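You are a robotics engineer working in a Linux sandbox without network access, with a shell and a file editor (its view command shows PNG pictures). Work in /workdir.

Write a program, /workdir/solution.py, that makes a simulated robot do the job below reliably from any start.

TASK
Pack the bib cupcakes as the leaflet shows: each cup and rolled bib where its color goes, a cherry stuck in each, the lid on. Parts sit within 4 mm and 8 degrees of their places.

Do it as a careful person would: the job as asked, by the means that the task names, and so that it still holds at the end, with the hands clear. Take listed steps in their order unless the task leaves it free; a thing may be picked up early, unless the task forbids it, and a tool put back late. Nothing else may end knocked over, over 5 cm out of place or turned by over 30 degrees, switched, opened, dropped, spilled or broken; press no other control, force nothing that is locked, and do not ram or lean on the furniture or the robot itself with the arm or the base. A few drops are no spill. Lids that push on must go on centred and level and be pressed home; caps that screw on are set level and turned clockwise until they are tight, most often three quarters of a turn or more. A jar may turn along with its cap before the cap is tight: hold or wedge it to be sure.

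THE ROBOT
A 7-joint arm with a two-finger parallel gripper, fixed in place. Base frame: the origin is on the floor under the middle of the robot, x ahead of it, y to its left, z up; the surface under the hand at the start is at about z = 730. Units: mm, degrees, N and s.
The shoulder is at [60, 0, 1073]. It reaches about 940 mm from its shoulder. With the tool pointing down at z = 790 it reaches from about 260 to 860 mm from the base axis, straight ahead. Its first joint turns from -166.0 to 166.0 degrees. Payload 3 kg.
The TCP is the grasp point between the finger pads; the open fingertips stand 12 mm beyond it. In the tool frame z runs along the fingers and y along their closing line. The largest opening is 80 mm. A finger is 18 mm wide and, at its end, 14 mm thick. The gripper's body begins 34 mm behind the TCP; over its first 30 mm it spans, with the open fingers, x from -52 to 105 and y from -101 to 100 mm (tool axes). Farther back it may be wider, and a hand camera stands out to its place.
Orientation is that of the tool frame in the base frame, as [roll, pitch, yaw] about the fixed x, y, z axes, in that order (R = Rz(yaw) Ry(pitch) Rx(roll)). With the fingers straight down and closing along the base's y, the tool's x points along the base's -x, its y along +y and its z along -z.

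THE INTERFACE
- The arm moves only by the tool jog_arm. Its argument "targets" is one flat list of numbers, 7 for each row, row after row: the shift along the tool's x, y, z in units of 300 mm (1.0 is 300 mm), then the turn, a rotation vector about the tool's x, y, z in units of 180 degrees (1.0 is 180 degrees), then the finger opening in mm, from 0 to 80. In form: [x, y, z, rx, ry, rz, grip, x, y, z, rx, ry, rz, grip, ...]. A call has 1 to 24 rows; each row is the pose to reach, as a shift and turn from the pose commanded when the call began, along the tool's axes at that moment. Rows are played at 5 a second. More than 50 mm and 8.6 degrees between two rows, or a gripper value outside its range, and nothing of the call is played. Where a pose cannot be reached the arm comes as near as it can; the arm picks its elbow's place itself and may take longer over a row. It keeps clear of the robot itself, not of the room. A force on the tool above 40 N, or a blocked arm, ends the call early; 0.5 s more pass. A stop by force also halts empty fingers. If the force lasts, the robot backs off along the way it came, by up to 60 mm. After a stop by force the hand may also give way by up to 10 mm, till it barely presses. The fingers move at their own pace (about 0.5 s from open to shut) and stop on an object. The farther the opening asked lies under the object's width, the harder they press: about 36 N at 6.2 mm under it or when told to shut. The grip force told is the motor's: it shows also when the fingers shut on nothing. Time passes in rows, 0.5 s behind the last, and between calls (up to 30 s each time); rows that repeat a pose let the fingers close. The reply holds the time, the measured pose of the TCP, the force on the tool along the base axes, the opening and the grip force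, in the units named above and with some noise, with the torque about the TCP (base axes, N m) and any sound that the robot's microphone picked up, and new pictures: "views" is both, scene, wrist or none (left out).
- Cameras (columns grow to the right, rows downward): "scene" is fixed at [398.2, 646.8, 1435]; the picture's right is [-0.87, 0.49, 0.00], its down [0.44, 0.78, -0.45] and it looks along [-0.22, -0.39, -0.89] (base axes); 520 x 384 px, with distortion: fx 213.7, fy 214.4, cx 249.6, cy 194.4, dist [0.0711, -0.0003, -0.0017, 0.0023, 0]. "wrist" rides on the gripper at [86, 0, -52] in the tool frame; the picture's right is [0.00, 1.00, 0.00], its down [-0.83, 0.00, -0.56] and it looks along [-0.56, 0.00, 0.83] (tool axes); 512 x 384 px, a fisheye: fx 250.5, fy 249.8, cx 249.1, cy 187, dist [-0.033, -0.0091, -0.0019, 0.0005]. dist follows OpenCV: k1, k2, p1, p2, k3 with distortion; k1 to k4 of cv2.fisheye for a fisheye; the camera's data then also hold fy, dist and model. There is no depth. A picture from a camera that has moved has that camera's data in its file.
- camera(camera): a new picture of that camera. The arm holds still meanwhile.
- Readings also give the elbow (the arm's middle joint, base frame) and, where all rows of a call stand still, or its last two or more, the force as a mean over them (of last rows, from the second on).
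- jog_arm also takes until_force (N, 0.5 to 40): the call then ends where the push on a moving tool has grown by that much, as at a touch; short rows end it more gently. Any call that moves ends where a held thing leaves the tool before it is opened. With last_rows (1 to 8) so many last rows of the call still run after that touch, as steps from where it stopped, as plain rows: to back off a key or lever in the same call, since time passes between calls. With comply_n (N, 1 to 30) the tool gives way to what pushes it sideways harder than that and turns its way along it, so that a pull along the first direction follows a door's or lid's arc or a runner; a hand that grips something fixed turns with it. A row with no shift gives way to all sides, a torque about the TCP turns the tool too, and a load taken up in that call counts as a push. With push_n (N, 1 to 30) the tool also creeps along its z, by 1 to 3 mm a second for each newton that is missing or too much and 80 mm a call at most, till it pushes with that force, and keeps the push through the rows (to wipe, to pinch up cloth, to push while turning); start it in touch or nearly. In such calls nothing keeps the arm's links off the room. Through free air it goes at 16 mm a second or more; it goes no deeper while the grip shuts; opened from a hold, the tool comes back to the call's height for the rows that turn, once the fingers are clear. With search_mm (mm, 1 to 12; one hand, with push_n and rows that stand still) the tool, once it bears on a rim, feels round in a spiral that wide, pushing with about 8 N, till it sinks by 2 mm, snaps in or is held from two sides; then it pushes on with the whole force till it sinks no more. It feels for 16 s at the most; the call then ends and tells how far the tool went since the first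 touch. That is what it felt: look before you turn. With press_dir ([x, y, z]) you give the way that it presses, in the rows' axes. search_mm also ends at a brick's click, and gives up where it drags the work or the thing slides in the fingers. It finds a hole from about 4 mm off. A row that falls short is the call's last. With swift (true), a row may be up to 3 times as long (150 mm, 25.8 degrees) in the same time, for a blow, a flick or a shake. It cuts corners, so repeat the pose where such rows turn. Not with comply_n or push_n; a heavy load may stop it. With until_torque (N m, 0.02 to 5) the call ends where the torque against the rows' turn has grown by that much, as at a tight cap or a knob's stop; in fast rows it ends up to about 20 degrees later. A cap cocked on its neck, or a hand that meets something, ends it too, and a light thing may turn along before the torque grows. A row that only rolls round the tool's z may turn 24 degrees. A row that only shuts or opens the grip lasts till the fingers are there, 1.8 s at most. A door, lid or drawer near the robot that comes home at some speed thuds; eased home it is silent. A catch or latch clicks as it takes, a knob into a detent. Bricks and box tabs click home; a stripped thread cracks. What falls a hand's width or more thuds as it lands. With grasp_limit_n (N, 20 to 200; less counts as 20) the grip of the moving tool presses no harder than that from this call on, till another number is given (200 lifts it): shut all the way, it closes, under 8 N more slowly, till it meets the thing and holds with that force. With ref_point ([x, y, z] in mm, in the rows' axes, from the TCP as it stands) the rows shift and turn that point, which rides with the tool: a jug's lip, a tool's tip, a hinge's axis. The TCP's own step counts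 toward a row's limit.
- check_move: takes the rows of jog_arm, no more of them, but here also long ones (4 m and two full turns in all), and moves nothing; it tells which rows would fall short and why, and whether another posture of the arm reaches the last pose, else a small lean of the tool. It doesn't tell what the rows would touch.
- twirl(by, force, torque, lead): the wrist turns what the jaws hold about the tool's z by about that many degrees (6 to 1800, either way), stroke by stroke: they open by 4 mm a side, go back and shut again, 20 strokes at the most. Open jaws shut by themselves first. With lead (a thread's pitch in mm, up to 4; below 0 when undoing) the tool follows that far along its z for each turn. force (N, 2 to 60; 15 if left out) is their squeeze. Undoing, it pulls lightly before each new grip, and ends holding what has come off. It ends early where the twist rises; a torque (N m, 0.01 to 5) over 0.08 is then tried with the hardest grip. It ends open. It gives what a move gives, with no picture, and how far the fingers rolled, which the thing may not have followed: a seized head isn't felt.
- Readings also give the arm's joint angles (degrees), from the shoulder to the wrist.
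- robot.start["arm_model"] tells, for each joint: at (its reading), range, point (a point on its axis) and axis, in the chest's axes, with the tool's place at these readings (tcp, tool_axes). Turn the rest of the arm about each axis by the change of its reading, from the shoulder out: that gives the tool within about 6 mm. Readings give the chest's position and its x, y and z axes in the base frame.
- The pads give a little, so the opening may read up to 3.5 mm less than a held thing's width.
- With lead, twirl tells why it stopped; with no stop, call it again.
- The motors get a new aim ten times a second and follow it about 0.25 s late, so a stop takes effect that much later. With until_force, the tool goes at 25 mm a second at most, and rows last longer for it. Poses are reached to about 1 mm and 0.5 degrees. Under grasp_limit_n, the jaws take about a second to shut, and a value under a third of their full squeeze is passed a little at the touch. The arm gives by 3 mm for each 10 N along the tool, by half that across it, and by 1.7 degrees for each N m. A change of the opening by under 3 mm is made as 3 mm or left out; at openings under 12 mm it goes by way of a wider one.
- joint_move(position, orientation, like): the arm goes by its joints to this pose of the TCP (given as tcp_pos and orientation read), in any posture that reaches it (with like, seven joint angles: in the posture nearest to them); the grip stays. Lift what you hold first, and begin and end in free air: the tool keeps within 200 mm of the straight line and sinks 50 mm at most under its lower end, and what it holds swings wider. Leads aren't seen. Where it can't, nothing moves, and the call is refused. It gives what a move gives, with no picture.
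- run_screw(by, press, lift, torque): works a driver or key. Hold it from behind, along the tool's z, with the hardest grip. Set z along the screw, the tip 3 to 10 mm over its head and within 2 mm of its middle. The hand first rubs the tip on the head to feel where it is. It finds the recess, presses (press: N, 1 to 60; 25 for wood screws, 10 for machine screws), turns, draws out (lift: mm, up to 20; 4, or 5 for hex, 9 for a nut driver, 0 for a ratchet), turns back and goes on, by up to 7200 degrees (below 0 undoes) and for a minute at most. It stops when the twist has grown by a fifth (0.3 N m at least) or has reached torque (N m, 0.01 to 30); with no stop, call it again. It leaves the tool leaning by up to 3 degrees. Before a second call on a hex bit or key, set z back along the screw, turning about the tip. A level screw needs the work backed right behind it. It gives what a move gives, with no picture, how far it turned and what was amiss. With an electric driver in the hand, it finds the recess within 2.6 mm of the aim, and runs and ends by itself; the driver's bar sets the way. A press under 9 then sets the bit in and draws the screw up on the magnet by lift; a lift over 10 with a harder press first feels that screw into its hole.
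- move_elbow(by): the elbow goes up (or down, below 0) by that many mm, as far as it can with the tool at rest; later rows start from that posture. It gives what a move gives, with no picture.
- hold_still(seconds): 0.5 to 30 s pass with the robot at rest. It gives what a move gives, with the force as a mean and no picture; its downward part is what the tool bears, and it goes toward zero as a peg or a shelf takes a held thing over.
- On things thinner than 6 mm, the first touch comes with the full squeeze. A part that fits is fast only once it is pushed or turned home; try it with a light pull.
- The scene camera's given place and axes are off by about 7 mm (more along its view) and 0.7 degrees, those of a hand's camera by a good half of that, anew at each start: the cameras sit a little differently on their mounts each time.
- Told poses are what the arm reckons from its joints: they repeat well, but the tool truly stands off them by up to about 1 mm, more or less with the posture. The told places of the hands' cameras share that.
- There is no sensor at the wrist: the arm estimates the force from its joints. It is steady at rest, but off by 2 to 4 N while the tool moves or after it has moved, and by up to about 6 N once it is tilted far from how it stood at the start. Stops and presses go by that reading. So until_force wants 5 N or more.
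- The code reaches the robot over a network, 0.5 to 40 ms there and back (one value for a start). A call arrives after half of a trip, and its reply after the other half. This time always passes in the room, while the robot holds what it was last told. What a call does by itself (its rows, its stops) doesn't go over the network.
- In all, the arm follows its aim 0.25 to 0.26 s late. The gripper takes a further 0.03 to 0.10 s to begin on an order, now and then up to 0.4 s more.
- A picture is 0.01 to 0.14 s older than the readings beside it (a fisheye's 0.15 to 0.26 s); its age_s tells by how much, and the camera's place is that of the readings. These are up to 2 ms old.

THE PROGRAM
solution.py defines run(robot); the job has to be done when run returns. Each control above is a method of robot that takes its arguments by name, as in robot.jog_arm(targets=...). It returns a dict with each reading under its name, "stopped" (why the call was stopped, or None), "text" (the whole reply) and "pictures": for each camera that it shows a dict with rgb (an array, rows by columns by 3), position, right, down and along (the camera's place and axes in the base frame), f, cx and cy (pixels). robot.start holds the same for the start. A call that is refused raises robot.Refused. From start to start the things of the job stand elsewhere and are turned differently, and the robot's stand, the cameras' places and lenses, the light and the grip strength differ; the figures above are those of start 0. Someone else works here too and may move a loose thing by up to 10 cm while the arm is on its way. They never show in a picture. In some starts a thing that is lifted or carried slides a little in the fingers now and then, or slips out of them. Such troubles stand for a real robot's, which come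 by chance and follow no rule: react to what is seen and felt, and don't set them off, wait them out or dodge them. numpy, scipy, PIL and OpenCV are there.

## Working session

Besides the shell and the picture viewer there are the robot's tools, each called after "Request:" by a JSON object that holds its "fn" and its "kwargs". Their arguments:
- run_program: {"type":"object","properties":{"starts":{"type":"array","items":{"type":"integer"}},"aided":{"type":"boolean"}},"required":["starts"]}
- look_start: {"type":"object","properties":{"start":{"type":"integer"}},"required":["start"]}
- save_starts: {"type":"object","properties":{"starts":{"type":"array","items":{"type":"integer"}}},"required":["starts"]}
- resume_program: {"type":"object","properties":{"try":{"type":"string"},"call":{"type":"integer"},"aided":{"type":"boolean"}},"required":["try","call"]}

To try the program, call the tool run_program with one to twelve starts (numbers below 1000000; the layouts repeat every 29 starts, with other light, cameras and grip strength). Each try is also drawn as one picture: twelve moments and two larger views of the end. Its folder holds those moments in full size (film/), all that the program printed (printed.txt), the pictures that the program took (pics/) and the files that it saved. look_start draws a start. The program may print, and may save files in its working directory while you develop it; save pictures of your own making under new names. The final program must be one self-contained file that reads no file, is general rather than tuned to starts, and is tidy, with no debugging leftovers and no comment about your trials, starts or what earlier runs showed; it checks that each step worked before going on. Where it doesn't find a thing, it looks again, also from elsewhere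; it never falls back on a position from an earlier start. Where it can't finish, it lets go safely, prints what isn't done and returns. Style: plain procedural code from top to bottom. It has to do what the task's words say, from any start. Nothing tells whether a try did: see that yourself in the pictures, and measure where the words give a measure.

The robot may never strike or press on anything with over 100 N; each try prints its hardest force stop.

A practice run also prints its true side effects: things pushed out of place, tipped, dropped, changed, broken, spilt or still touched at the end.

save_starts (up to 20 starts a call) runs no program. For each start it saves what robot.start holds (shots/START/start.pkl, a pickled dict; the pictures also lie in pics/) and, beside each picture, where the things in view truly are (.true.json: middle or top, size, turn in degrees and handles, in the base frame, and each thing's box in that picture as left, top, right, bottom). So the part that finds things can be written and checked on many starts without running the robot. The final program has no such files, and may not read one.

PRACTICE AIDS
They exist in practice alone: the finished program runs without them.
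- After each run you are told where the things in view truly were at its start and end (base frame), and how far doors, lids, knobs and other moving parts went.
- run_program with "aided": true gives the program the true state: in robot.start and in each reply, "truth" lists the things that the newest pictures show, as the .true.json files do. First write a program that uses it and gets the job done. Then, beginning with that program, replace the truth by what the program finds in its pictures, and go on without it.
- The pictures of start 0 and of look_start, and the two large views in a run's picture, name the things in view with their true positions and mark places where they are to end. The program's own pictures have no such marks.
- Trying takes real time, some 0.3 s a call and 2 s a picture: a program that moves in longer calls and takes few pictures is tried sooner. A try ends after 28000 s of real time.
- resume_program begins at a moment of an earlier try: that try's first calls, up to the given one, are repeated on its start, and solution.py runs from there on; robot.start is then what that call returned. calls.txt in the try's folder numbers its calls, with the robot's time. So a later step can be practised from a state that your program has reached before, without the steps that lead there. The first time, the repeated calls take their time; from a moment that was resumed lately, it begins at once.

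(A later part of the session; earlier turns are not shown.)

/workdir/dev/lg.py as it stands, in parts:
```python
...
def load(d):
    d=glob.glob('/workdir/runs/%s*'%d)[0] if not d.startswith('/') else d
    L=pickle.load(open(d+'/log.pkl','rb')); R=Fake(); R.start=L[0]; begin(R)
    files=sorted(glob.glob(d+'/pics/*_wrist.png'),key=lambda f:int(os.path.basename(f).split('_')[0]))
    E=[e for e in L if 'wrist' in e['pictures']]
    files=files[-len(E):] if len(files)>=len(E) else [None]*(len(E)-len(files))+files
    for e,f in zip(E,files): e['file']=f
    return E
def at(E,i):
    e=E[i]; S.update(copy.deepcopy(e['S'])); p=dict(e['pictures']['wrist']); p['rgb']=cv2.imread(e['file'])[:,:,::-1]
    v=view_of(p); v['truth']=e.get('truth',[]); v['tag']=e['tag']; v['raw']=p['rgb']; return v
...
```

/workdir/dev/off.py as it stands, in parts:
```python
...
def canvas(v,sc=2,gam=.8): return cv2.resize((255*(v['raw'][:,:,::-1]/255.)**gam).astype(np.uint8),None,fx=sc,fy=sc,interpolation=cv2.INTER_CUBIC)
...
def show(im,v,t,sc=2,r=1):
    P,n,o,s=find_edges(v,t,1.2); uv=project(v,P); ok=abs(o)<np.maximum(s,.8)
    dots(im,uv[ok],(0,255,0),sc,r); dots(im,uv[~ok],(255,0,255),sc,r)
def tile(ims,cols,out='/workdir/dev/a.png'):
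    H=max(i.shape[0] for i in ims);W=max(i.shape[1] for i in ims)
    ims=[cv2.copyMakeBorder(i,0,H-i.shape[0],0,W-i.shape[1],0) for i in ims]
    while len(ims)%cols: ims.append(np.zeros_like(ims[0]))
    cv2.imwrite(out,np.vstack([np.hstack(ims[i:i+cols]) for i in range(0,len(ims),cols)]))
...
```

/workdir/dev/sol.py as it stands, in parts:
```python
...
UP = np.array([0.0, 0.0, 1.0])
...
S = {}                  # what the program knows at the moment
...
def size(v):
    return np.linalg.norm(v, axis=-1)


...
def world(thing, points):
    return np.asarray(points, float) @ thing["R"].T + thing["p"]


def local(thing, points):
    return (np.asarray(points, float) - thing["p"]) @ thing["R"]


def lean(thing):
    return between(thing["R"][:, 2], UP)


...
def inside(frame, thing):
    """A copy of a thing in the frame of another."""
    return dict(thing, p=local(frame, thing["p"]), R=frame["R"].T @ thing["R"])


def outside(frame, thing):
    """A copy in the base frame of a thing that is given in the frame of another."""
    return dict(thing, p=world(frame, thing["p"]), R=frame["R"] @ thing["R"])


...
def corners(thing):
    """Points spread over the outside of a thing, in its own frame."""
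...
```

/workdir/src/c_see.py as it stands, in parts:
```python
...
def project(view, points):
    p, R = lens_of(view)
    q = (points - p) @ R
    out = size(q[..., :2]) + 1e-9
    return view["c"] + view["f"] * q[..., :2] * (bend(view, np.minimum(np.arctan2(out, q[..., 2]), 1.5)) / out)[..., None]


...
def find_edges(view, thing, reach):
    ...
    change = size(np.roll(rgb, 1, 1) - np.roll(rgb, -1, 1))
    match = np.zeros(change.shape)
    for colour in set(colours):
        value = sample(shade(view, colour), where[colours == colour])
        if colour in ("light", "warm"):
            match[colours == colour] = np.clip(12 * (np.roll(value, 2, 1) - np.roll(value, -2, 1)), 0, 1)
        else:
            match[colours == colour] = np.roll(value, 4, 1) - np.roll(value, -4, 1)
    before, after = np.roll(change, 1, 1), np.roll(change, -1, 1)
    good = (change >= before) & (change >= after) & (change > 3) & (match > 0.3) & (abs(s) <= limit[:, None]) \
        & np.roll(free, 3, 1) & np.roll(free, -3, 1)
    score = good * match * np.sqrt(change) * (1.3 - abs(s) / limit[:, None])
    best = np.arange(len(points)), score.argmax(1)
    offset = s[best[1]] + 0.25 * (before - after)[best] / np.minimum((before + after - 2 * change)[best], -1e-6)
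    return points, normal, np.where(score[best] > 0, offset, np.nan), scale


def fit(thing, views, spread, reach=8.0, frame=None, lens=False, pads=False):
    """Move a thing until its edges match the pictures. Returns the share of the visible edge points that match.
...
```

Request:
{"fn": "run_program", "kwargs": {"starts": [64,70], "aided": true}}

```text
start 64: the program ran to its end; ended at 754 s after 372 calls; force stops 0; side effects: none; picture: runs/022_start64/film.png
truly, at the start (base frame, mm): cupcake box middle [281.0, 506.0, 748.0], turned 133.0 degrees; card insert middle [30.0, 619.0, 759.0], turned -45.0 degrees; clear lid middle [166.0, 756.0, 783.0], turned -45.0 degrees; baking cup middle [519.0, 424.0, 754.0], turned 38.0 degrees; rolled bib middle [557.0, 345.0, 763.0], turned -45.0 degrees; felt cherry pick middle [582.0, 268.0, 741.0], turned 170.0 degrees; baking cup middle [470.0, 177.0, 754.0], turned -124.0 degrees; rolled bib middle [389.0, 314.0, 763.0], turned -156.0 degrees; felt cherry pick middle [596.0, 423.0, 757.0], turned -45.0 degrees; baking cup middle [502.0, 291.0, 754.0], turned -114.0 degrees; rolled bib middle [351.0, 254.0, 763.0], turned 49.0 degrees; felt cherry pick middle [637.0, 382.0, 757.0], turned -45.0 degrees; baking cup middle [624.0, 309.0, 754.0], turned -146.0 degrees; rolled bib middle [549.0, 220.0, 763.0], turned 165.0 degrees; felt cherry pick middle [678.0, 341.0, 757.0], turned -45.0 degrees; bib tray middle [520.0, 308.0, 739.0], turned -45.0 degrees
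truly, at the end (base frame, mm): cupcake box middle [277.0, 503.0, 748.0], turned 134.0 degrees; card insert middle [277.0, 502.0, 758.0], turned -45.0 degrees; clear lid middle [278.0, 502.0, 800.0], turned -46.0 degrees; baking cup middle [276.0, 561.0, 753.0], turned 115.0 degrees; rolled bib middle [278.0, 446.0, 765.0], turned -43.0 degrees; felt cherry pick middle [526.0, 311.0, 741.0], turned 109.0 degrees; baking cup middle [218.0, 502.0, 753.0], turned -121.0 degrees; rolled bib middle [217.0, 501.0, 765.0], turned -153.0 degrees; felt cherry pick middle [336.0, 502.0, 791.0], turned -43.0 degrees; baking cup middle [336.0, 503.0, 753.0], turned -116.0 degrees; rolled bib middle [336.0, 503.0, 765.0], turned 33.0 degrees; felt cherry pick middle [276.0, 560.0, 791.0], turned -42.0 degrees; baking cup middle [277.0, 446.0, 753.0], turned -63.0 degrees; rolled bib middle [275.0, 561.0, 765.0], turned 167.0 degrees; felt cherry pick middle [278.0, 446.0, 791.0], turned -40.0 degrees; lid tray middle [100.0, 689.0, 736.0], turned -45.0 degrees
Trouble: the yellow bib is not in its place
Trouble: no way to take the cherry
Trouble: no way to take the cherry
Trouble: no way to take the cherry
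The end.

start 70: the program ran to its end; ended at 427 s after 96 calls; force stops 0; side effects: cake bib3 is still touched; picture: runs/022_start70/film.png
truly, at the start (base frame, mm): cupcake box middle [378.0, 548.0, 748.0], turned -46.0 degrees; card insert middle [128.0, 693.0, 759.0], turned -47.0 degrees; clear lid middle [269.0, 826.0, 783.0], turned -47.0 degrees; baking cup middle [445.0, 301.0, 754.0], turned -25.0 degrees; rolled bib middle [663.0, 380.0, 763.0], turned -45.0 degrees; felt cherry pick middle [661.0, 500.0, 757.0], turned -45.0 degrees; baking cup middle [589.0, 189.0, 754.0], turned -45.0 degrees; rolled bib middle [538.0, 373.0, 763.0], turned 25.0 degrees; felt cherry pick middle [702.0, 458.0, 757.0], turned -45.0 degrees; baking cup middle [610.0, 327.0, 754.0], turned -156.0 degrees; rolled bib middle [530.0, 247.0, 763.0], turned 95.0 degrees; felt cherry pick middle [718.0, 338.0, 741.0], turned -79.0 degrees; baking cup middle [591.0, 448.0, 754.0], turned -104.0 degrees; rolled bib middle [680.0, 271.0, 763.0], turned -20.0 degrees; felt cherry pick middle [748.0, 373.0, 741.0], turned 173.0 degrees; lid tray middle [200.0, 761.0, 736.0], turned -47.0 degrees
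truly, at the end (base frame, mm): cupcake box middle [378.0, 548.0, 748.0], turned -46.0 degrees; card insert middle [128.0, 694.0, 759.0], turned -47.0 degrees; clear lid middle [269.0, 826.0, 783.0], turned -47.0 degrees; baking cup middle [445.0, 301.0, 754.0], turned -25.0 degrees; rolled bib middle [663.0, 380.0, 763.0], turned -45.0 degrees; felt cherry pick middle [661.0, 500.0, 757.0], turned -45.0 degrees; baking cup middle [186.0, 693.0, 754.0], turned -29.0 degrees; rolled bib middle [538.0, 373.0, 763.0], turned 25.0 degrees; felt cherry pick middle [702.0, 459.0, 757.0], turned -45.0 degrees; baking cup middle [610.0, 327.0, 754.0], turned -156.0 degrees; rolled bib middle [186.0, 692.0, 766.0], turned 94.0 degrees; felt cherry pick middle [718.0, 338.0, 741.0], turned -78.0 degrees; baking cup middle [591.0, 448.0, 754.0], turned -104.0 degrees; rolled bib middle [680.0, 271.0, 848.0], turned -20.0 degrees; felt cherry pick middle [748.0, 373.0, 741.0], turned 173.0 degrees; bib tray middle [626.0, 343.0, 739.0], turned -45.0 degrees
Trouble: no way to take the insert
Trouble: no way to take the insert
Trouble: no way to take the insert
Trouble: the brown cup is not in its place
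Trouble: no way to take the white cup
Trouble: no way to take the white cup
Trouble: no way to take the white cup
Trouble: no way to take the white cup
Trouble: no way to take the white cup
Trouble: no way to take the white cup
Trouble: no way to take the brown cup
Trouble: no way to take the brown cup
Trouble: no way to take the brown cup
Trouble: no way to carry the blue bib
```

```bash
cd /workdir; cut -c1-200 runs/022_start64/trace.txt | sed -n '56,200p'; echo; cut -c1-200 runs/022_start70/trace.txt | head -30
```

```text
c107 p28 pack_round/bring: fit insert 0.84 err [-0.5  1.9 -0.1] yaw 1.1 lean 0.2/0
c109 p28 pack_round/bring: STOP stopped in row 23: the force on the tool changed by as much as was ask [242.9 490.5 771.3] F [-0.7  0.5  2. ] w 3.7
c109 p28 pack_round: seated pose [242.9 490.5 771.3  43.6  -0.5   9.9] dz 0.9 F [-0.7  0.5  2. ] j [ 38.  33.  26. 133. -16.  16.  32.]
c114 p29 confirm/inspect: fit box 0.91 err [ 0.2  1.2 -0. ] yaw 0.5 lean 0.0/0
c114 p29 pack_round/confirm: fit brown cup 0.80 err [-0.5  0.3 -0. ] lean 0.0/0
c116 p30 pack_round: tray [('green bib', 0.87), ('blue bib', 0.75), ('pink bib', 0.8), ('yellow bib', 0.75)]
c118 p31 take/check_near: fit green bib 0.71 err [0.4 0.8 0. ] lean 0.0/0
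c124 p31 pack_round: took green bib pose [352. 254. 865.  30.  -8.   0.] w 46.5 j [ 15.   0.  26. 153.   3.  35.   8.]
c126 p32 bring/measure_load: fit green bib 0.78 err [ 0.   1.5 -0.2] lean 0.7/0
c126 p32 pack_round/bring: load [-5.8  0.9 44.9] [0.13, -0.01, -0.99] w 46.5
c126 p32 pack_round/bring: fit box 0.94 err [ 0.6  0.5 -0. ] yaw 0.6 lean 0.0/0
c128 p32 pack_round: seated pose [340.9 505.8 786.2  13.5  -6.9  -1. ] dz -0.1 F [-0.3  0.8 -0.7] j [ 38.  37.  22. 115. -15.  37.  56.]
c133 p33 confirm/inspect: fit box 0.88 err [ 0.2  1.2 -0. ] yaw 0.5 lean 0.0/0
c133 p33 pack_round/confirm: fit green bib 0.86 err [ 0.1  1.  -0. ] lean 0.0/0
c135 p34 pack_round: tray [('blue bib', 0.74), ('pink bib', 0.87), ('yellow bib', 0.69)]
c137 p35 take/check_near: fit blue bib 0.95 err [0.3 0.8 0. ] lean 0.0/0
c143 p35 pack_round: took blue bib pose [549. 222. 865.  30.   0.   0.] w 45.9 j [ 12.  18.  12. 130.  -7.  33.  -1.]
c145 p36 bring/measure_load: fit blue bib 0.43 err [ 0.7  0.9 -0.7] lean 10.6/0
c145 p36 pack_round/bring: load [-6.   0.1 45.4] [0.18, -0.0, -0.98] w 45.9
c145 p36 pack_round/bring: fit box 0.82 err [ 0.8  1.4 -0. ] yaw 0.5 lean 0.0/0
c147 p36 pack_round: seated pose [286.6 566.4 786.2  28.8 -10.3  -0.1] dz -0.5 F [-1.  -1.4  3.5] j [ 47.  41.  21. 106. -12.  44.  44.]
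c152 p37 confirm/inspect: fit box 0.86 err [-0.1  1.  -0. ] yaw 0.5 lean 0.0/0
c152 p37 pack_round/confirm: fit blue bib 0.85 err [-0.8  0.8 -0. ] lean 0.0/0
c154 p38 pack_round: tray [('pink bib', 0.9), ('yellow bib', 0.68)]
c156 p39 take/check_near: fit pink bib 0.92 err [0.1 1.  0. ] lean 0.0/0
c162 p39 pack_round: took pink bib pose [557. 346. 866.  30.   0.  -0.] w 45.0 j [ 25.  26.  10. 115.  -7.  39.  10.]
c164 p40 bring/measure_load: fit pink bib 0.97 err [-1.3  0.4  0.8] lean 1.6/1
c164 p40 pack_round/bring: load [-1.  -0.3 44.2] [0.03, 0.01, -1.0] w 44.6
c164 p40 pack_round/bring: fit box 0.91 err [-0.1  0.7 -0. ] yaw 0.5 lean 0.0/0
c166 p40 pack_round: seated pose [281.  450.  785.1  28.4  -2.    0.2] dz -0.1 F [-0.4  1.  -0.1] j [ 46.  26.  15. 134. -14.  23.  45.]
c171 p41 confirm/inspect: fit box 0.87 err [-0.1  1.1 -0. ] yaw 0.5 lean 0.0/0
c171 p41 pack_round/confirm: fit pink bib 0.94 err [ 1.4  0.5 -0. ] lean 0.0/0
c173 p42 pack_round: tray [('yellow bib', 0.79)]
c175 p43 take/check_near: fit yellow bib 0.61 err [0.6 0.8 0. ] lean 0.0/0
c181 p43 pack_round: took yellow bib pose [389. 315. 865.  30.   0.  -0.] w 45.6 j [ 29.   7.  14. 146.  -4.  27.  17.]
c183 p44 bring/measure_load: fit yellow bib 0.54 err [ 4.2  3.1 -2.2] lean 7.4/0
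c183 p44 pack_round/bring: load [-7.5 -0.1 47.7] [0.13, 0.01, -0.99] w 45.6
c183 p44 pack_round/bring: fit box 0.90 err [-0.1  1.  -0. ] yaw 0.5 lean 0.0/0
c185 p44 pack_round/bring: STOP stopped in row 14: the force on the tool changed by as much as was ask [223.7 508.1 811.5] F [-1.4  1.   1.3] w 45.6
c188 p45 bring/measure_load: fit yellow bib 0.50 err [ 3.4  3.5 -2.5] lean 3.7/13
c188 p45 pack_round/bring: load [-7.6 -0.1 46.9] [0.19, 0.01, -0.98] w 45.6
c188 p45 pack_round/bring: fit box 0.90 err [ 1.2  1.2 -0. ] yaw 0.5 lean 0.0/0
c190 p45 pack_round/bring: STOP stopped in row 22: the force on the tool changed by as much as was ask [228.6 509.8 792.1] F [-0.5 -0.5 -0.6] w 45.6
c193 p46 bring/measure_load: fit yellow bib 0.46 err [ 2.9  2.4 -2.8] lean 0.4/17
c193 p46 pack_round/bring: load [-7.  -0.5 46.6] [0.2, 0.01, -0.98] w 45.6
c193 p46 pack_round/bring: fit box 0.82 err [-0.3  1.2 -0. ] yaw -0.1 lean 0.0/0
c195 p46 pack_round/bring: STOP stopped in row 19: the force on the tool changed by as much as was ask [225.8 508.3 799.2] F [ 0.8  0.4 -0.9] w 45.6
c198 p47 bring/measure_load: fit yellow bib 0.48 err [ 3.4  2.8 -2.8] lean 0.2/17
c198 p47 pack_round/bring: load [-7.5 -0.5 46.9] [0.2, 0.01, -0.98] w 45.6
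c198 p47 pack_round/bring: fit box 0.82 err [ 0.3  0.6 -0. ] yaw -0.1 lean 0.0/0
c200 p47 pack_round/bring: STOP stopped in row 19: the force on the tool changed by as much as was ask [225.5 506.9 799.6] F [-1.8  2.1  0.7] w 45.6
c203 p48 bring/measure_load: fit yellow bib 0.45 err [ 2.8  2.1 -3.2] lean 0.4/17
c203 p48 pack_round/bring: load [-7.4 -0.5 47. ] [0.2, 0.01, -0.98] w 45.6
c203 p48 pack_round/bring: fit box 0.82 err [-0.1  0.4 -0. ] yaw 0.1 lean 0.0/0
c205 p48 pack_round: seated pose [224.9 507.9 788.5  29.5 -11.1   0.5] dz -0.0 F [-0.8  0.3  2.6] j [ 47.  32.  23. 123.  -8.  36.  44.]
c210 p49 confirm/inspect: fit box 0.88 err [ 0.2  1.5 -0. ] yaw 0.7 lean 0.0/0
c210 p49 pack_round/confirm: fit yellow bib 0.79 err [ 0.4  0.4 -0. ] lean 0.0/0
c210 p49 pack_round/confirm: TROUBLE the yellow bib is not in its place
c214 p51 pack_cherry: tray [('cherry', 0.9), ('cherry', 0.9), ('cherry', 0.9), ('cherry', 0.9)]
c216 p52 take/check_near: fit cherry 0.90 err [ 0.3  0.1 -0.2] lean 0.1/3
c222 p52 pack_cherry: took cherry pose [596. 423. 856. 105.   0.   0.] w 16.1 j [ 28.  39.  11.  95. -10.  47. -61.]
c224 p53 bring/measure_load: fit cherry 0.50 err [-0.   0.7  0.5] lean 2.5/3
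c224 p53 pack_cherry/bring: load [-0.7 -0.4  1.4] [0.01, -0.04, -1.0] w 16.1
c224 p53 pack_cherry/bring: fit box 0.87 err [-0.1  0.9 -0. ] yaw 0.6 lean 0.0/0
c226 p53 pack_cherry: seated pose [336.  503.6 805.1 104.8  -0.5  -2. ] dz 0.0 F [0.7 0.7 1.5] j [ 47.  30.  14. 122. -18.  29. -30.]
c231 p54 confirm/inspect: fit box 0.88 err [-0.   1.3 -0. ] yaw 0.6 lean 0.0/0
c231 p54 pack_cherry/confirm: fit cherry 0.75 err [-0.6 -0.5 -0. ] lean 0.1/5
c235 p56 pack_cherry: tray [('cherry', 0.89), ('cherry', 0.9), ('cherry', 0.9)]
c237 p57 take/check_near: fit cherry 0.82 err [ 0.2 -0.1 -0.2] lean 0.1/3
c243 p57 pack_cherry: took cherry pose [637. 382. 856. 105.  -0.  -0.] w 16.1 j [ 28.  40.   6.  93.  -6.  47. -68.]
c245 p58 bring/measure_load: fit cherry 0.67 err [-0.5 -0.3  2.2] lean 2.5/3
c245 p58 pack_cherry/bring: load [0.5 0.3 0.6] [-0.01, -0.04, -1.0] w 16.1
c245 p58 pack_cherry/bring: fit box 0.80 err [-0.2  0.7 -0. ] yaw 0.5 lean 0.0/0
c247 p58 pack_cherry: seated pose [275.9 560.8 805.2 104.5   0.4  -2.9] dz 0.9 F [0.5 0.1 4.3] j [ 60.  33.   8. 117. -14.  30. -25.]
c252 p59 confirm/inspect: fit box 0.85 err [ 0.   1.4 -0. ] yaw 0.7 lean 0.0/0
c252 p59 pack_cherry/confirm: fit cherry 0.97 err [-0. -0. -0.] lean 0.0/4
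c256 p61 pack_cherry: tray [('cherry', 0.9), ('cherry', 0.9)]
c258 p62 take/check_near: fit cherry 0.90 err [ 0.4  1.  -0.2] lean 0.1/3
c264 p62 pack_cherry: took cherry pose [678. 342. 856. 105.  -0.  -0.] w 16.1 j [ 30.  42.  -2.  89.   1.  49. -77.]
c266 p63 bring/measure_load: fit cherry 0.65 err [0.1 0.7 0.7] lean 2.4/3
c266 p63 pack_cherry/bring: load [ 0.4 -0.1  1.6] [0.0, -0.03, -1.0] w 16.1
c266 p63 pack_cherry/bring: fit box 0.96 err [-0.1  1.1 -0. ] yaw 0.7 lean 0.0/0
c268 p63 pack_cherry: seated pose [279.6 446.5 805.6 104.5  -0.1  -2. ] dz 0.4 F [0.  0.7 2. ] j [ 61.  21.   3. 138.  -7.  20. -35.]
c273 p64 confirm/inspect: fit box 0.89 err [ 0.   1.3 -0. ] yaw 0.7 lean 0.0/0
c273 p64 pack_cherry/confirm: fit cherry 0.61 err [-0.5  1.  -0. ] lean 0.1/5
c277 p66 pack_cherry: tray [('cherry', 0.89)]
c279 p67 pack_cherry/measure_stick: fit cherry 0.93 err [-0.4  1.3  0.3] dir -3 lean 78.5/78
c279 p67 pack_cherry/measure_stick: fit cherry 0.93 err [-0.4  1.3  0.3] dir -3 lean 78.5/78
c282 p68 pack_cherry/measure_stick: fit cherry 0.95 err [-0.5  0.7  0.6] dir 0 lean 79.9/78
c282 p68 pack_cherry/measure_stick: fit cherry 0.98 err [-0.1  0.7 -0. ] dir 2 lean 77.2/78
c282 p68 pack_cherry: stick err [-0.7  0.6  0.9] dir -1 lean 81.3/78
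c282 p68 pack_cherry: plan None 7.3s
c284 p69 take/check_near: fit cherry 0.95 err [-0.4  0.2  0.8] dir -1 lean 80.9/78
c290 p69 pack_cherry/lay_out: took cherry pose [584. 280. 834.  80.  -0.  -0.] w 16.1 j [ 49.  30. -21. 117.  18.  36. -64.]
c297 p70 pack_cherry/measure_stick: fit cherry 1.00 err [ 0.1  2.1 -0.3] dir 27 lean 75.8/78
c297 p70 pack_cherry/measure_stick: fit cherry 1.00 err [0.3 1.8 0.1] dir 30 lean 77.9/78
c300 p71 pack_cherry/measure_stick: fit cherry 0.85 err [0.8 1.5 0.6] dir 33 lean 79.9/78
c300 p71 pack_cherry/measure_stick: fit cherry 0.90 err [1.  1.4 0.2] dir 35 lean 78.2/78
c300 p71 pack_cherry: stick err [0.5 1.5 1. ] dir 32 lean 81.7/78
c300 p71 pack_cherry/take: plan None 11.0s
c300 p71 pack_cherry/take: TROUBLE no way to take the cherry
c304 p73 pack_cherry: tray [('cherry', 0.9)]
c306 p74 pack_cherry/measure_stick: fit cherry 1.00 err [0.2 1.5 0.5] dir 31 lean 79.5/78
c306 p74 pack_cherry/measure_stick: fit cherry 0.98 err [0.  1.7 0.1] dir 30 lean 77.8/78
c309 p75 pack_cherry/measure_stick: fit cherry 0.90 err [-0.   0.3  0.4] dir 32 lean 79.2/78
c309 p75 pack_cherry/measure_stick: fit cherry 0.90 err [0.3 0.2 0. ] dir 34 lean 77.4/78
c309 p75 pack_cherry: stick err [-0.2  0.3  0.7] dir 32 lean 80.4/78
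c309 p75 pack_cherry: plan None 8.4s
c311 p76 take/check_near: fit cherry 0.93 err [-0.2  0.8  0.5] dir 32 lean 79.7/78
c317 p76 pack_cherry/lay_out: took cherry pose [528. 325. 833.  63.  -0.   0.] w 16.4 j [ 81.  36. -46. 120.  41.  40. -55.]
c324 p77 pack_cherry/measure_stick: fit cherry 0.97 err [-0.4  0.6  0.5] dir 32 lean 79.4/78
c324 p77 pack_cherry/measure_stick: fit cherry 0.90 err [-0.8  0.7 -0.1] dir 30 lean 76.8/78
c327 p78 pack_cherry/measure_stick: fit cherry 0.87 err [-0.8 -0.6  0.3] dir 33 lean 78.5/78
c327 p78 pack_cherry/measure_stick: fit cherry 0.92 err [-0.7 -0.7  0.2] dir 34 lean 78.1/78
c327 p78 pack_cherry: stick err [-1.  -0.5  0.6] dir 33 lean 80.2/78
c327 p78 pack_cherry/take: plan None 12.3s
c327 p78 pack_cherry/take: TROUBLE no way to take the cherry
c331 p80 pack_cherry: tray [('cherry', 0.89)]
c333 p81 pack_cherry/measure_stick: fit cherry 0.92 err [-1.5  1.1  0.2] dir 32 lean 78.4/78
c333 p81 pack_cherry/measure_stick: fit cherry 0.83 err [-1.7  0.8  0.3] dir 32 lean 78.5/78
c336 p82 pack_cherry/measure_stick: fit cherry 0.97 err [-0.4  0.4  0.5] dir 34 lean 79.6/78
c336 p82 pack_cherry/measure_stick: fit cherry 0.88 err [0.3 0.9 0.3] dir 35 lean 78.8/78
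c336 p82 pack_cherry: stick err [0.1 1.  0.7] dir 33 lean 80.6/78
c336 p82 pack_cherry: plan None 8.0s
c338 p83 take/check_near: fit cherry 0.90 err [-0.9  0.6  0.7] dir 33 lean 80.4/78
c344 p83 pack_cherry/lay_out: took cherry pose [533. 324. 834.  52.  -0.   0.] w 16.4 j [ 86.  41. -53. 119.  49.  45. -50.]
c351 p84 pack_cherry/measure_stick: fit cherry 0.92 err [0.2 1.1 0.7] dir 31 lean 80.7/78
c351 p84 pack_cherry/measure_stick: fit cherry 0.90 err [-0.1  1.5  0.1] dir 29 lean 77.6/78
c354 p85 pack_cherry/measure_stick: fit cherry 0.92 err [-0.1  0.6  0.5] dir 33 lean 79.5/78
c354 p85 pack_cherry/measure_stick: fit cherry 0.88 err [-0.1 -0.1  0.1] dir 33 lean 77.7/78
c354 p85 pack_cherry: stick err [-0.6  0.   0.7] dir 31 lean 80.6/78
c354 p85 pack_cherry/take: plan None 11.9s
c354 p85 pack_cherry/take: TROUBLE no way to take the cherry
c356 p86 take/check_near: fit lid 0.89 err [-1.3 -0.2 -0.2] yaw 0.5 lean 0.2/0
c362 p86 pack_lid: took lid pose [165. 756. 920.  45.   1.  -0.] w 17.7 j [110.  59. -47.  65.  41.  72.  20.]
c364 p87 bring/measure_load: fit lid 0.83 err [-0.5  1.2 -0.8] yaw 0.7 lean 0.2/0
c364 p87 pack_lid/bring: load [ -1.    0.2 101.9] [0.0, 0.0, -1.0] w 17.7
c364 p87 pack_lid/bring: fit box 0.49 err [-0.7  0.2 -0. ] yaw 0.6 lean 0.0/0
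c366 p87 pack_lid/bring: STOP stopped in row 23: the force on the tool changed by as much as was ask [276.9 502.4 852.3] F [-0.5  1.5  1.1] w 17.7
c366 p87 pack_lid: seated pose [276.9 502.4 852.3  44.7  -0.1   0.1] dz -1.6 F [-0.5  1.5  1.1] j [123.  36. -56. 125.  46.  43.  -9.]
c367 p87 pack_lid: STOP stopped in row 4: the force on the tool changed by as much as was aske [276.9 502.3 852.3] F [-0.7  0.9  1.4] w 17.7
c372 p88 confirm/inspect: fit box 0.51 err [-0.1  0.5 -0. ] yaw 0.7 lean 0.0/0
c372 p88 pack_lid/confirm: fit lid 0.78 err [-1.3  0.4 -0.2] yaw 0.7 lean 0.1/0

c12 p6 calibrate: fit insert 0.90 err [-0.5  0.8  1.4] yaw 0.4 lean 0.3/0
c12 p6 calibrate: fit insert 0.85 err [-0.4  1.2  1. ] yaw 0.4 lean 0.3/0
c12 p6 : lens [-2.65, 0.26, -3.43, 0.14, 0.43, -0.62] [('insert', 0.85), ('box', 0.88), ('tray', 1.4), ('lid', 0.6), ('leaflet', 1.39)]
c14 p7 find_front: fit box 0.49 err [-2.2 -0.9 -0. ] yaw 0.3 lean 0.0/0
c16 p8 pack_insert/inspect: fit box 0.73 err [-0.4  1.  -0. ] yaw 0.4 lean 0.0/0
c18 p9 take/check_near: fit insert 0.94 err [-0.   0.9  0.1] yaw 0.5 lean 0.3/0
c20 p10 take/check_near: fit insert 0.82 err [0.  1.5 0.4] yaw 0.5 lean 0.2/0
c20 p10 pack_insert/take: plan None 0.0s
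c20 p10 pack_insert/take: TROUBLE no way to take the insert
c22 p11 pack_insert/inspect: fit box 0.89 err [-0.7  0.9 -0. ] yaw 0.5 lean 0.0/0
c22 p11 pack_insert/take: plan None 0.0s
c22 p11 pack_insert/take: TROUBLE no way to take the insert
c24 p12 pack_insert/inspect: fit box 0.86 err [-0.3  0.6 -0. ] yaw 0.5 lean 0.0/0
c24 p12 pack_insert/take: plan None 0.0s
c24 p12 pack_insert/take: TROUBLE no way to take the insert
c26 p13 pack_round: tray [('green bib', 0.92), ('blue bib', 0.91), ('pink bib', 0.81), ('yellow bib', 0.64), ('brown cup', 0.94), ('brown cup', 0.68), ('white cup', 0.54), ('white cup', 0.43)]
c28 p14 take/check_near: fit brown cup 0.82 err [ 0.  -0.4  0. ] lean 0.0/0
c34 p14 pack_round: took brown cup pose [602. 166. 858.  30.  -0.   9.] w 2.9 j [ 27.  23. -12. 121.  22.  40. -31.]
c37 p15 bring/measure_load: fit brown cup 0.88 err [-0.3  0.3  1.4] lean 0.9/1
c37 p15 pack_round/bring: load [ 0.8 18.8 39.5] [-0.01, 0.17, -0.99] w 2.9
c37 p15 pack_round/bring: fit box 0.60 err [-0.8  1.7 -0. ] yaw 0.4 lean 0.0/0
c37 p15 pack_round/bring: fit insert 0.86 err [0.5 0.8 0.4] yaw 0.4 lean 0.2/0
c39 p15 pack_round/bring: STOP stopped in row 23: the force on the tool changed by as much as was ask [203.2 673.8 772.6] F [-0.8 -0.7  1.7] w 2.9
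c42 p16 bring/measure_load: fit brown cup 0.87 err [-0.3 -0.5  0.9] lean 1.0/1
c42 p16 pack_round/bring: load [ 0.4 18.8 39.7] [0.0, 0.18, -0.98] w 2.9
c42 p16 pack_round/bring: fit box 0.67 err [-3.9 -1.4 -0. ] yaw 0.5 lean 0.0/0
c42 p16 pack_round/bring: fit insert 0.89 err [0.6 1.1 0.4] yaw 0.4 lean 0.2/0
c44 p16 pack_round/bring: STOP stopped in row 22: the force on the tool changed by as much as was ask [204.4 674.7 772.2] F [-2.  -0.2  0.8] w 2.9
c44 p16 pack_round: seated pose [204.4 674.7 772.2  44.5  -0.2  10.1] dz 2.5 F [-2.  -0.2  0.8] j [73. 47.  4. 96. 10. 32. 23.]
c49 p17 confirm/inspect: fit box 0.70 err [-0.4  0.8 -0. ] yaw 0.5 lean 0.0/0
```

View /workdir/runs/022_start64/film.png

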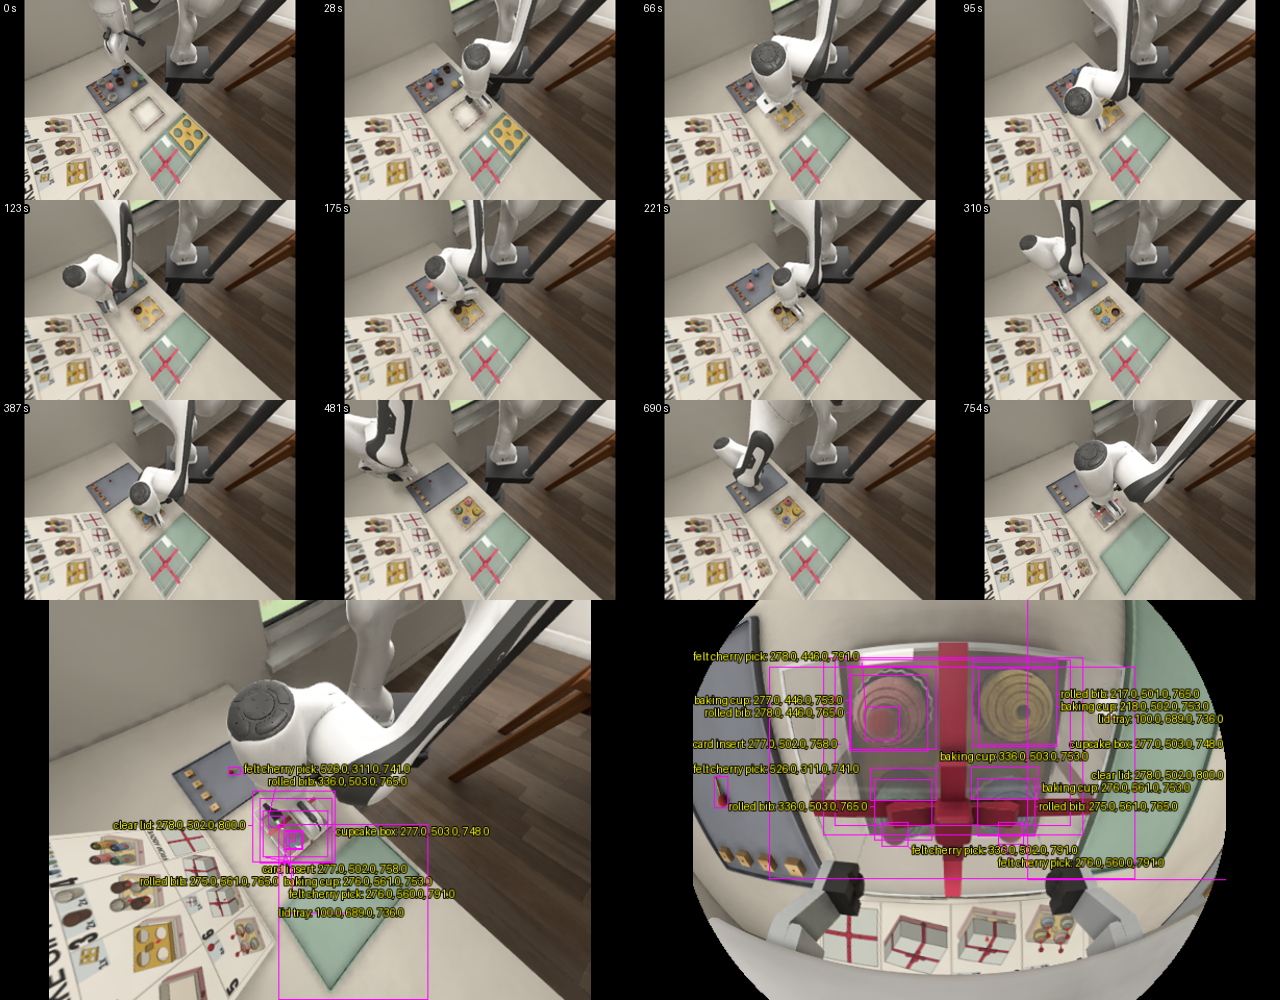

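```bash
cd /workdir/dev; python lg.py 022_start64 2 1.5 1 32 36 44 45; cp a.png b.png; python lg.py 022_start70 2 1.5 1 7 9 10 15
```

```text
(no output)
```

View /workdir/dev/b.png

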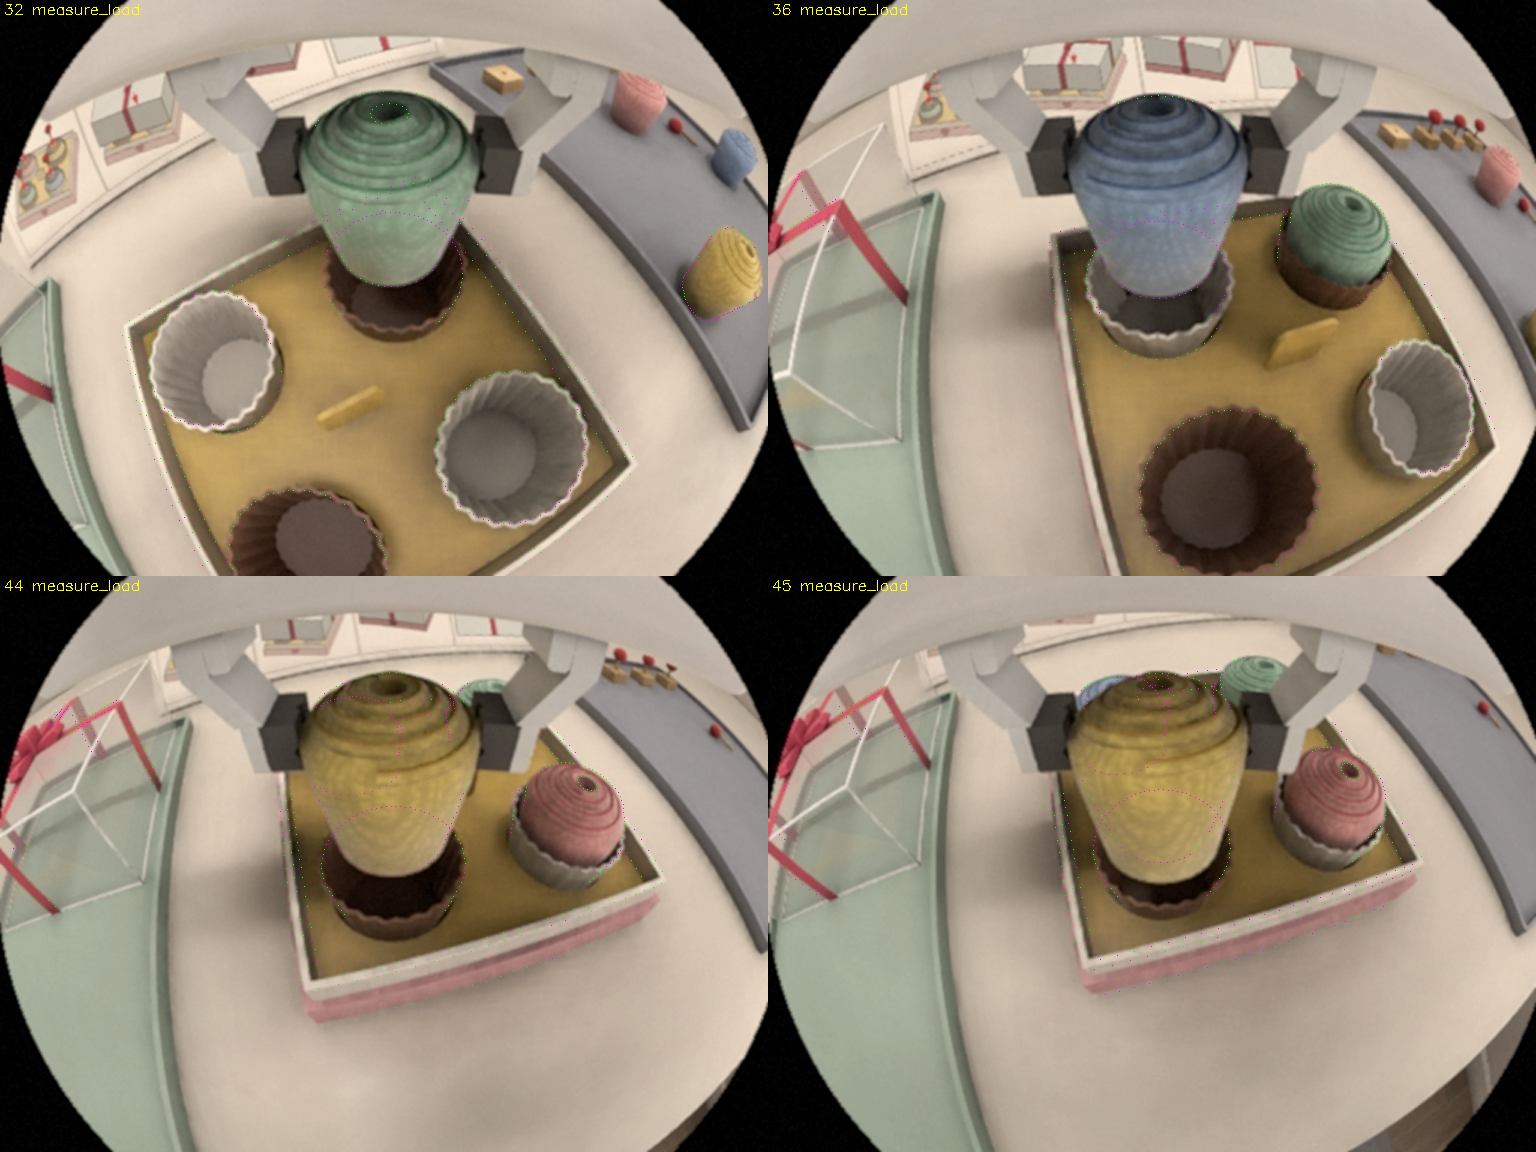

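View /workdir/dev/a.png

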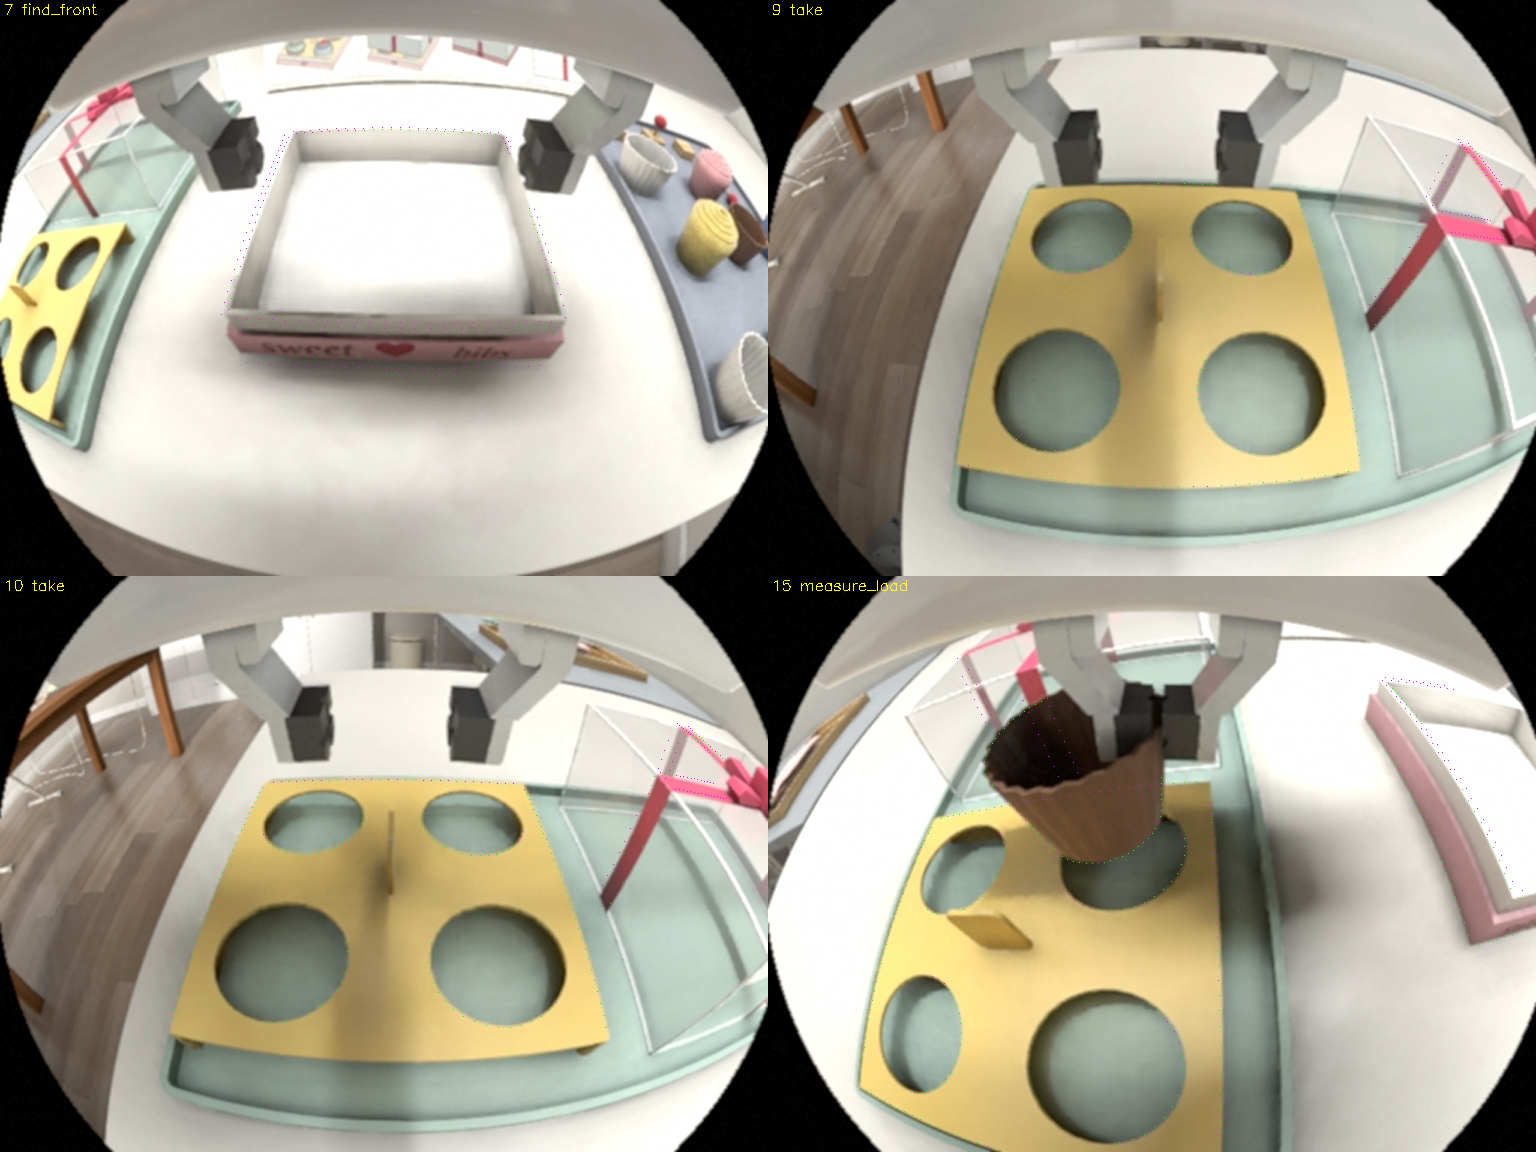

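```bash
cd /workdir; python - <<'E'
s=open('src/c_see.py').read()
s=s.replace('''    before, after = np.roll(change, 1, 1), np.roll(change, -1, 1)
''','''    if thing["kind"] == "bib" and reach < 4.5:
        match = np.maximum(match, 0.4 * (change > 5) * (local(thing, points)[:, 2:] < 40))
    before, after = np.roll(change, 1, 1), np.roll(change, -1, 1)
''')
open('src/c_see.py','w').write(s)
E
cd dev; cat > q9.py <<'E'
from lg import *
ims=[]
for run,pics in (('022_start64',(32,36,40,44,45,46)),('021',(32,36))):
    E=load(run)
    for i in pics:
        v=at(E,i); held=outside(v['tool'],S['load']); p0=inside(v['tool'],held)
        q=fit(held,[v],[2,0.3,2,0.5,3,0.01],4,v['tool']); l=inside(v['tool'],held)
        T=min([t for t in v['truth'] if t['name']=='rolled bib'],key=lambda t:size(t['centre']-held['p']))
        print(i,'%.2f'%q,'was',p0['p'],p0['R'][0,2].round(2),'now',l['p'],l['R'][0,2].round(2),'err',world(held,UP*28)-T['centre'],'lean %.1f/%d'%(lean(held),T['tilt']))
        sc=3;h=70;im=canvas(v,sc,.7); show(im,v,held,sc,1); c=project(v,world(held,corners(held)).mean(0)).astype(int)
        ims.append(cv2.copyMakeBorder(im,h*sc,h*sc,h*sc,h*sc,0)[c[1]*sc:(c[1]+2*h)*sc,c[0]*sc:(c[0]+2*h)*sc][::-1,::-1].copy())
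tile(ims,4)
E
python q9.py
```

```text
32 0.95 was [-5.4  0.  44.6] 0.13 now [-5.2  0.3 44.5] 0.14 err [-0.8  0.8  0.4] lean 0.4/0
36 0.88 was [ 0.7 -0.  45. ] -0.0 now [ 0.1  0.2 44.5] 0.04 err [-1.2 -0.   0.6] lean 2.4/0
40 0.97 was [-0.6 -0.  44.4] -0.0 now [-1.  -0.3 44.1] 0.03 err [-1.3  0.4  0.8] lean 1.7/1
44 0.88 was [ 1.  -0.  45.3] -0.0 now [ 1.8 -0.1 44.6] 0.03 err [-1.4 -0.1  1. ] lean 1.6/0
45 0.54 was [-7.5 -0.1 47.7] 0.13 now [-7.  -0.1 46.5] 0.19 err [ 2.9  3.3 -2. ] lean 3.9/13
46 0.52 was [-7.6 -0.1 46.9] 0.19 now [-6.2 -0.6 45.9] 0.21 err [ 2.2  1.9 -2.1] lean 0.8/17
32 0.99 was [-5.9  0.  47.5] 0.14 now [-6.   0.3 47.3] 0.13 err [-0.9  0.6  0.2] lean 0.9/0
36 0.86 was [ 0.3 -0.  47.8] -0.0 now [-2.2  0.3 47.4] 0.05 err [-1.6  0.4 -0.1] lean 2.7/0
```

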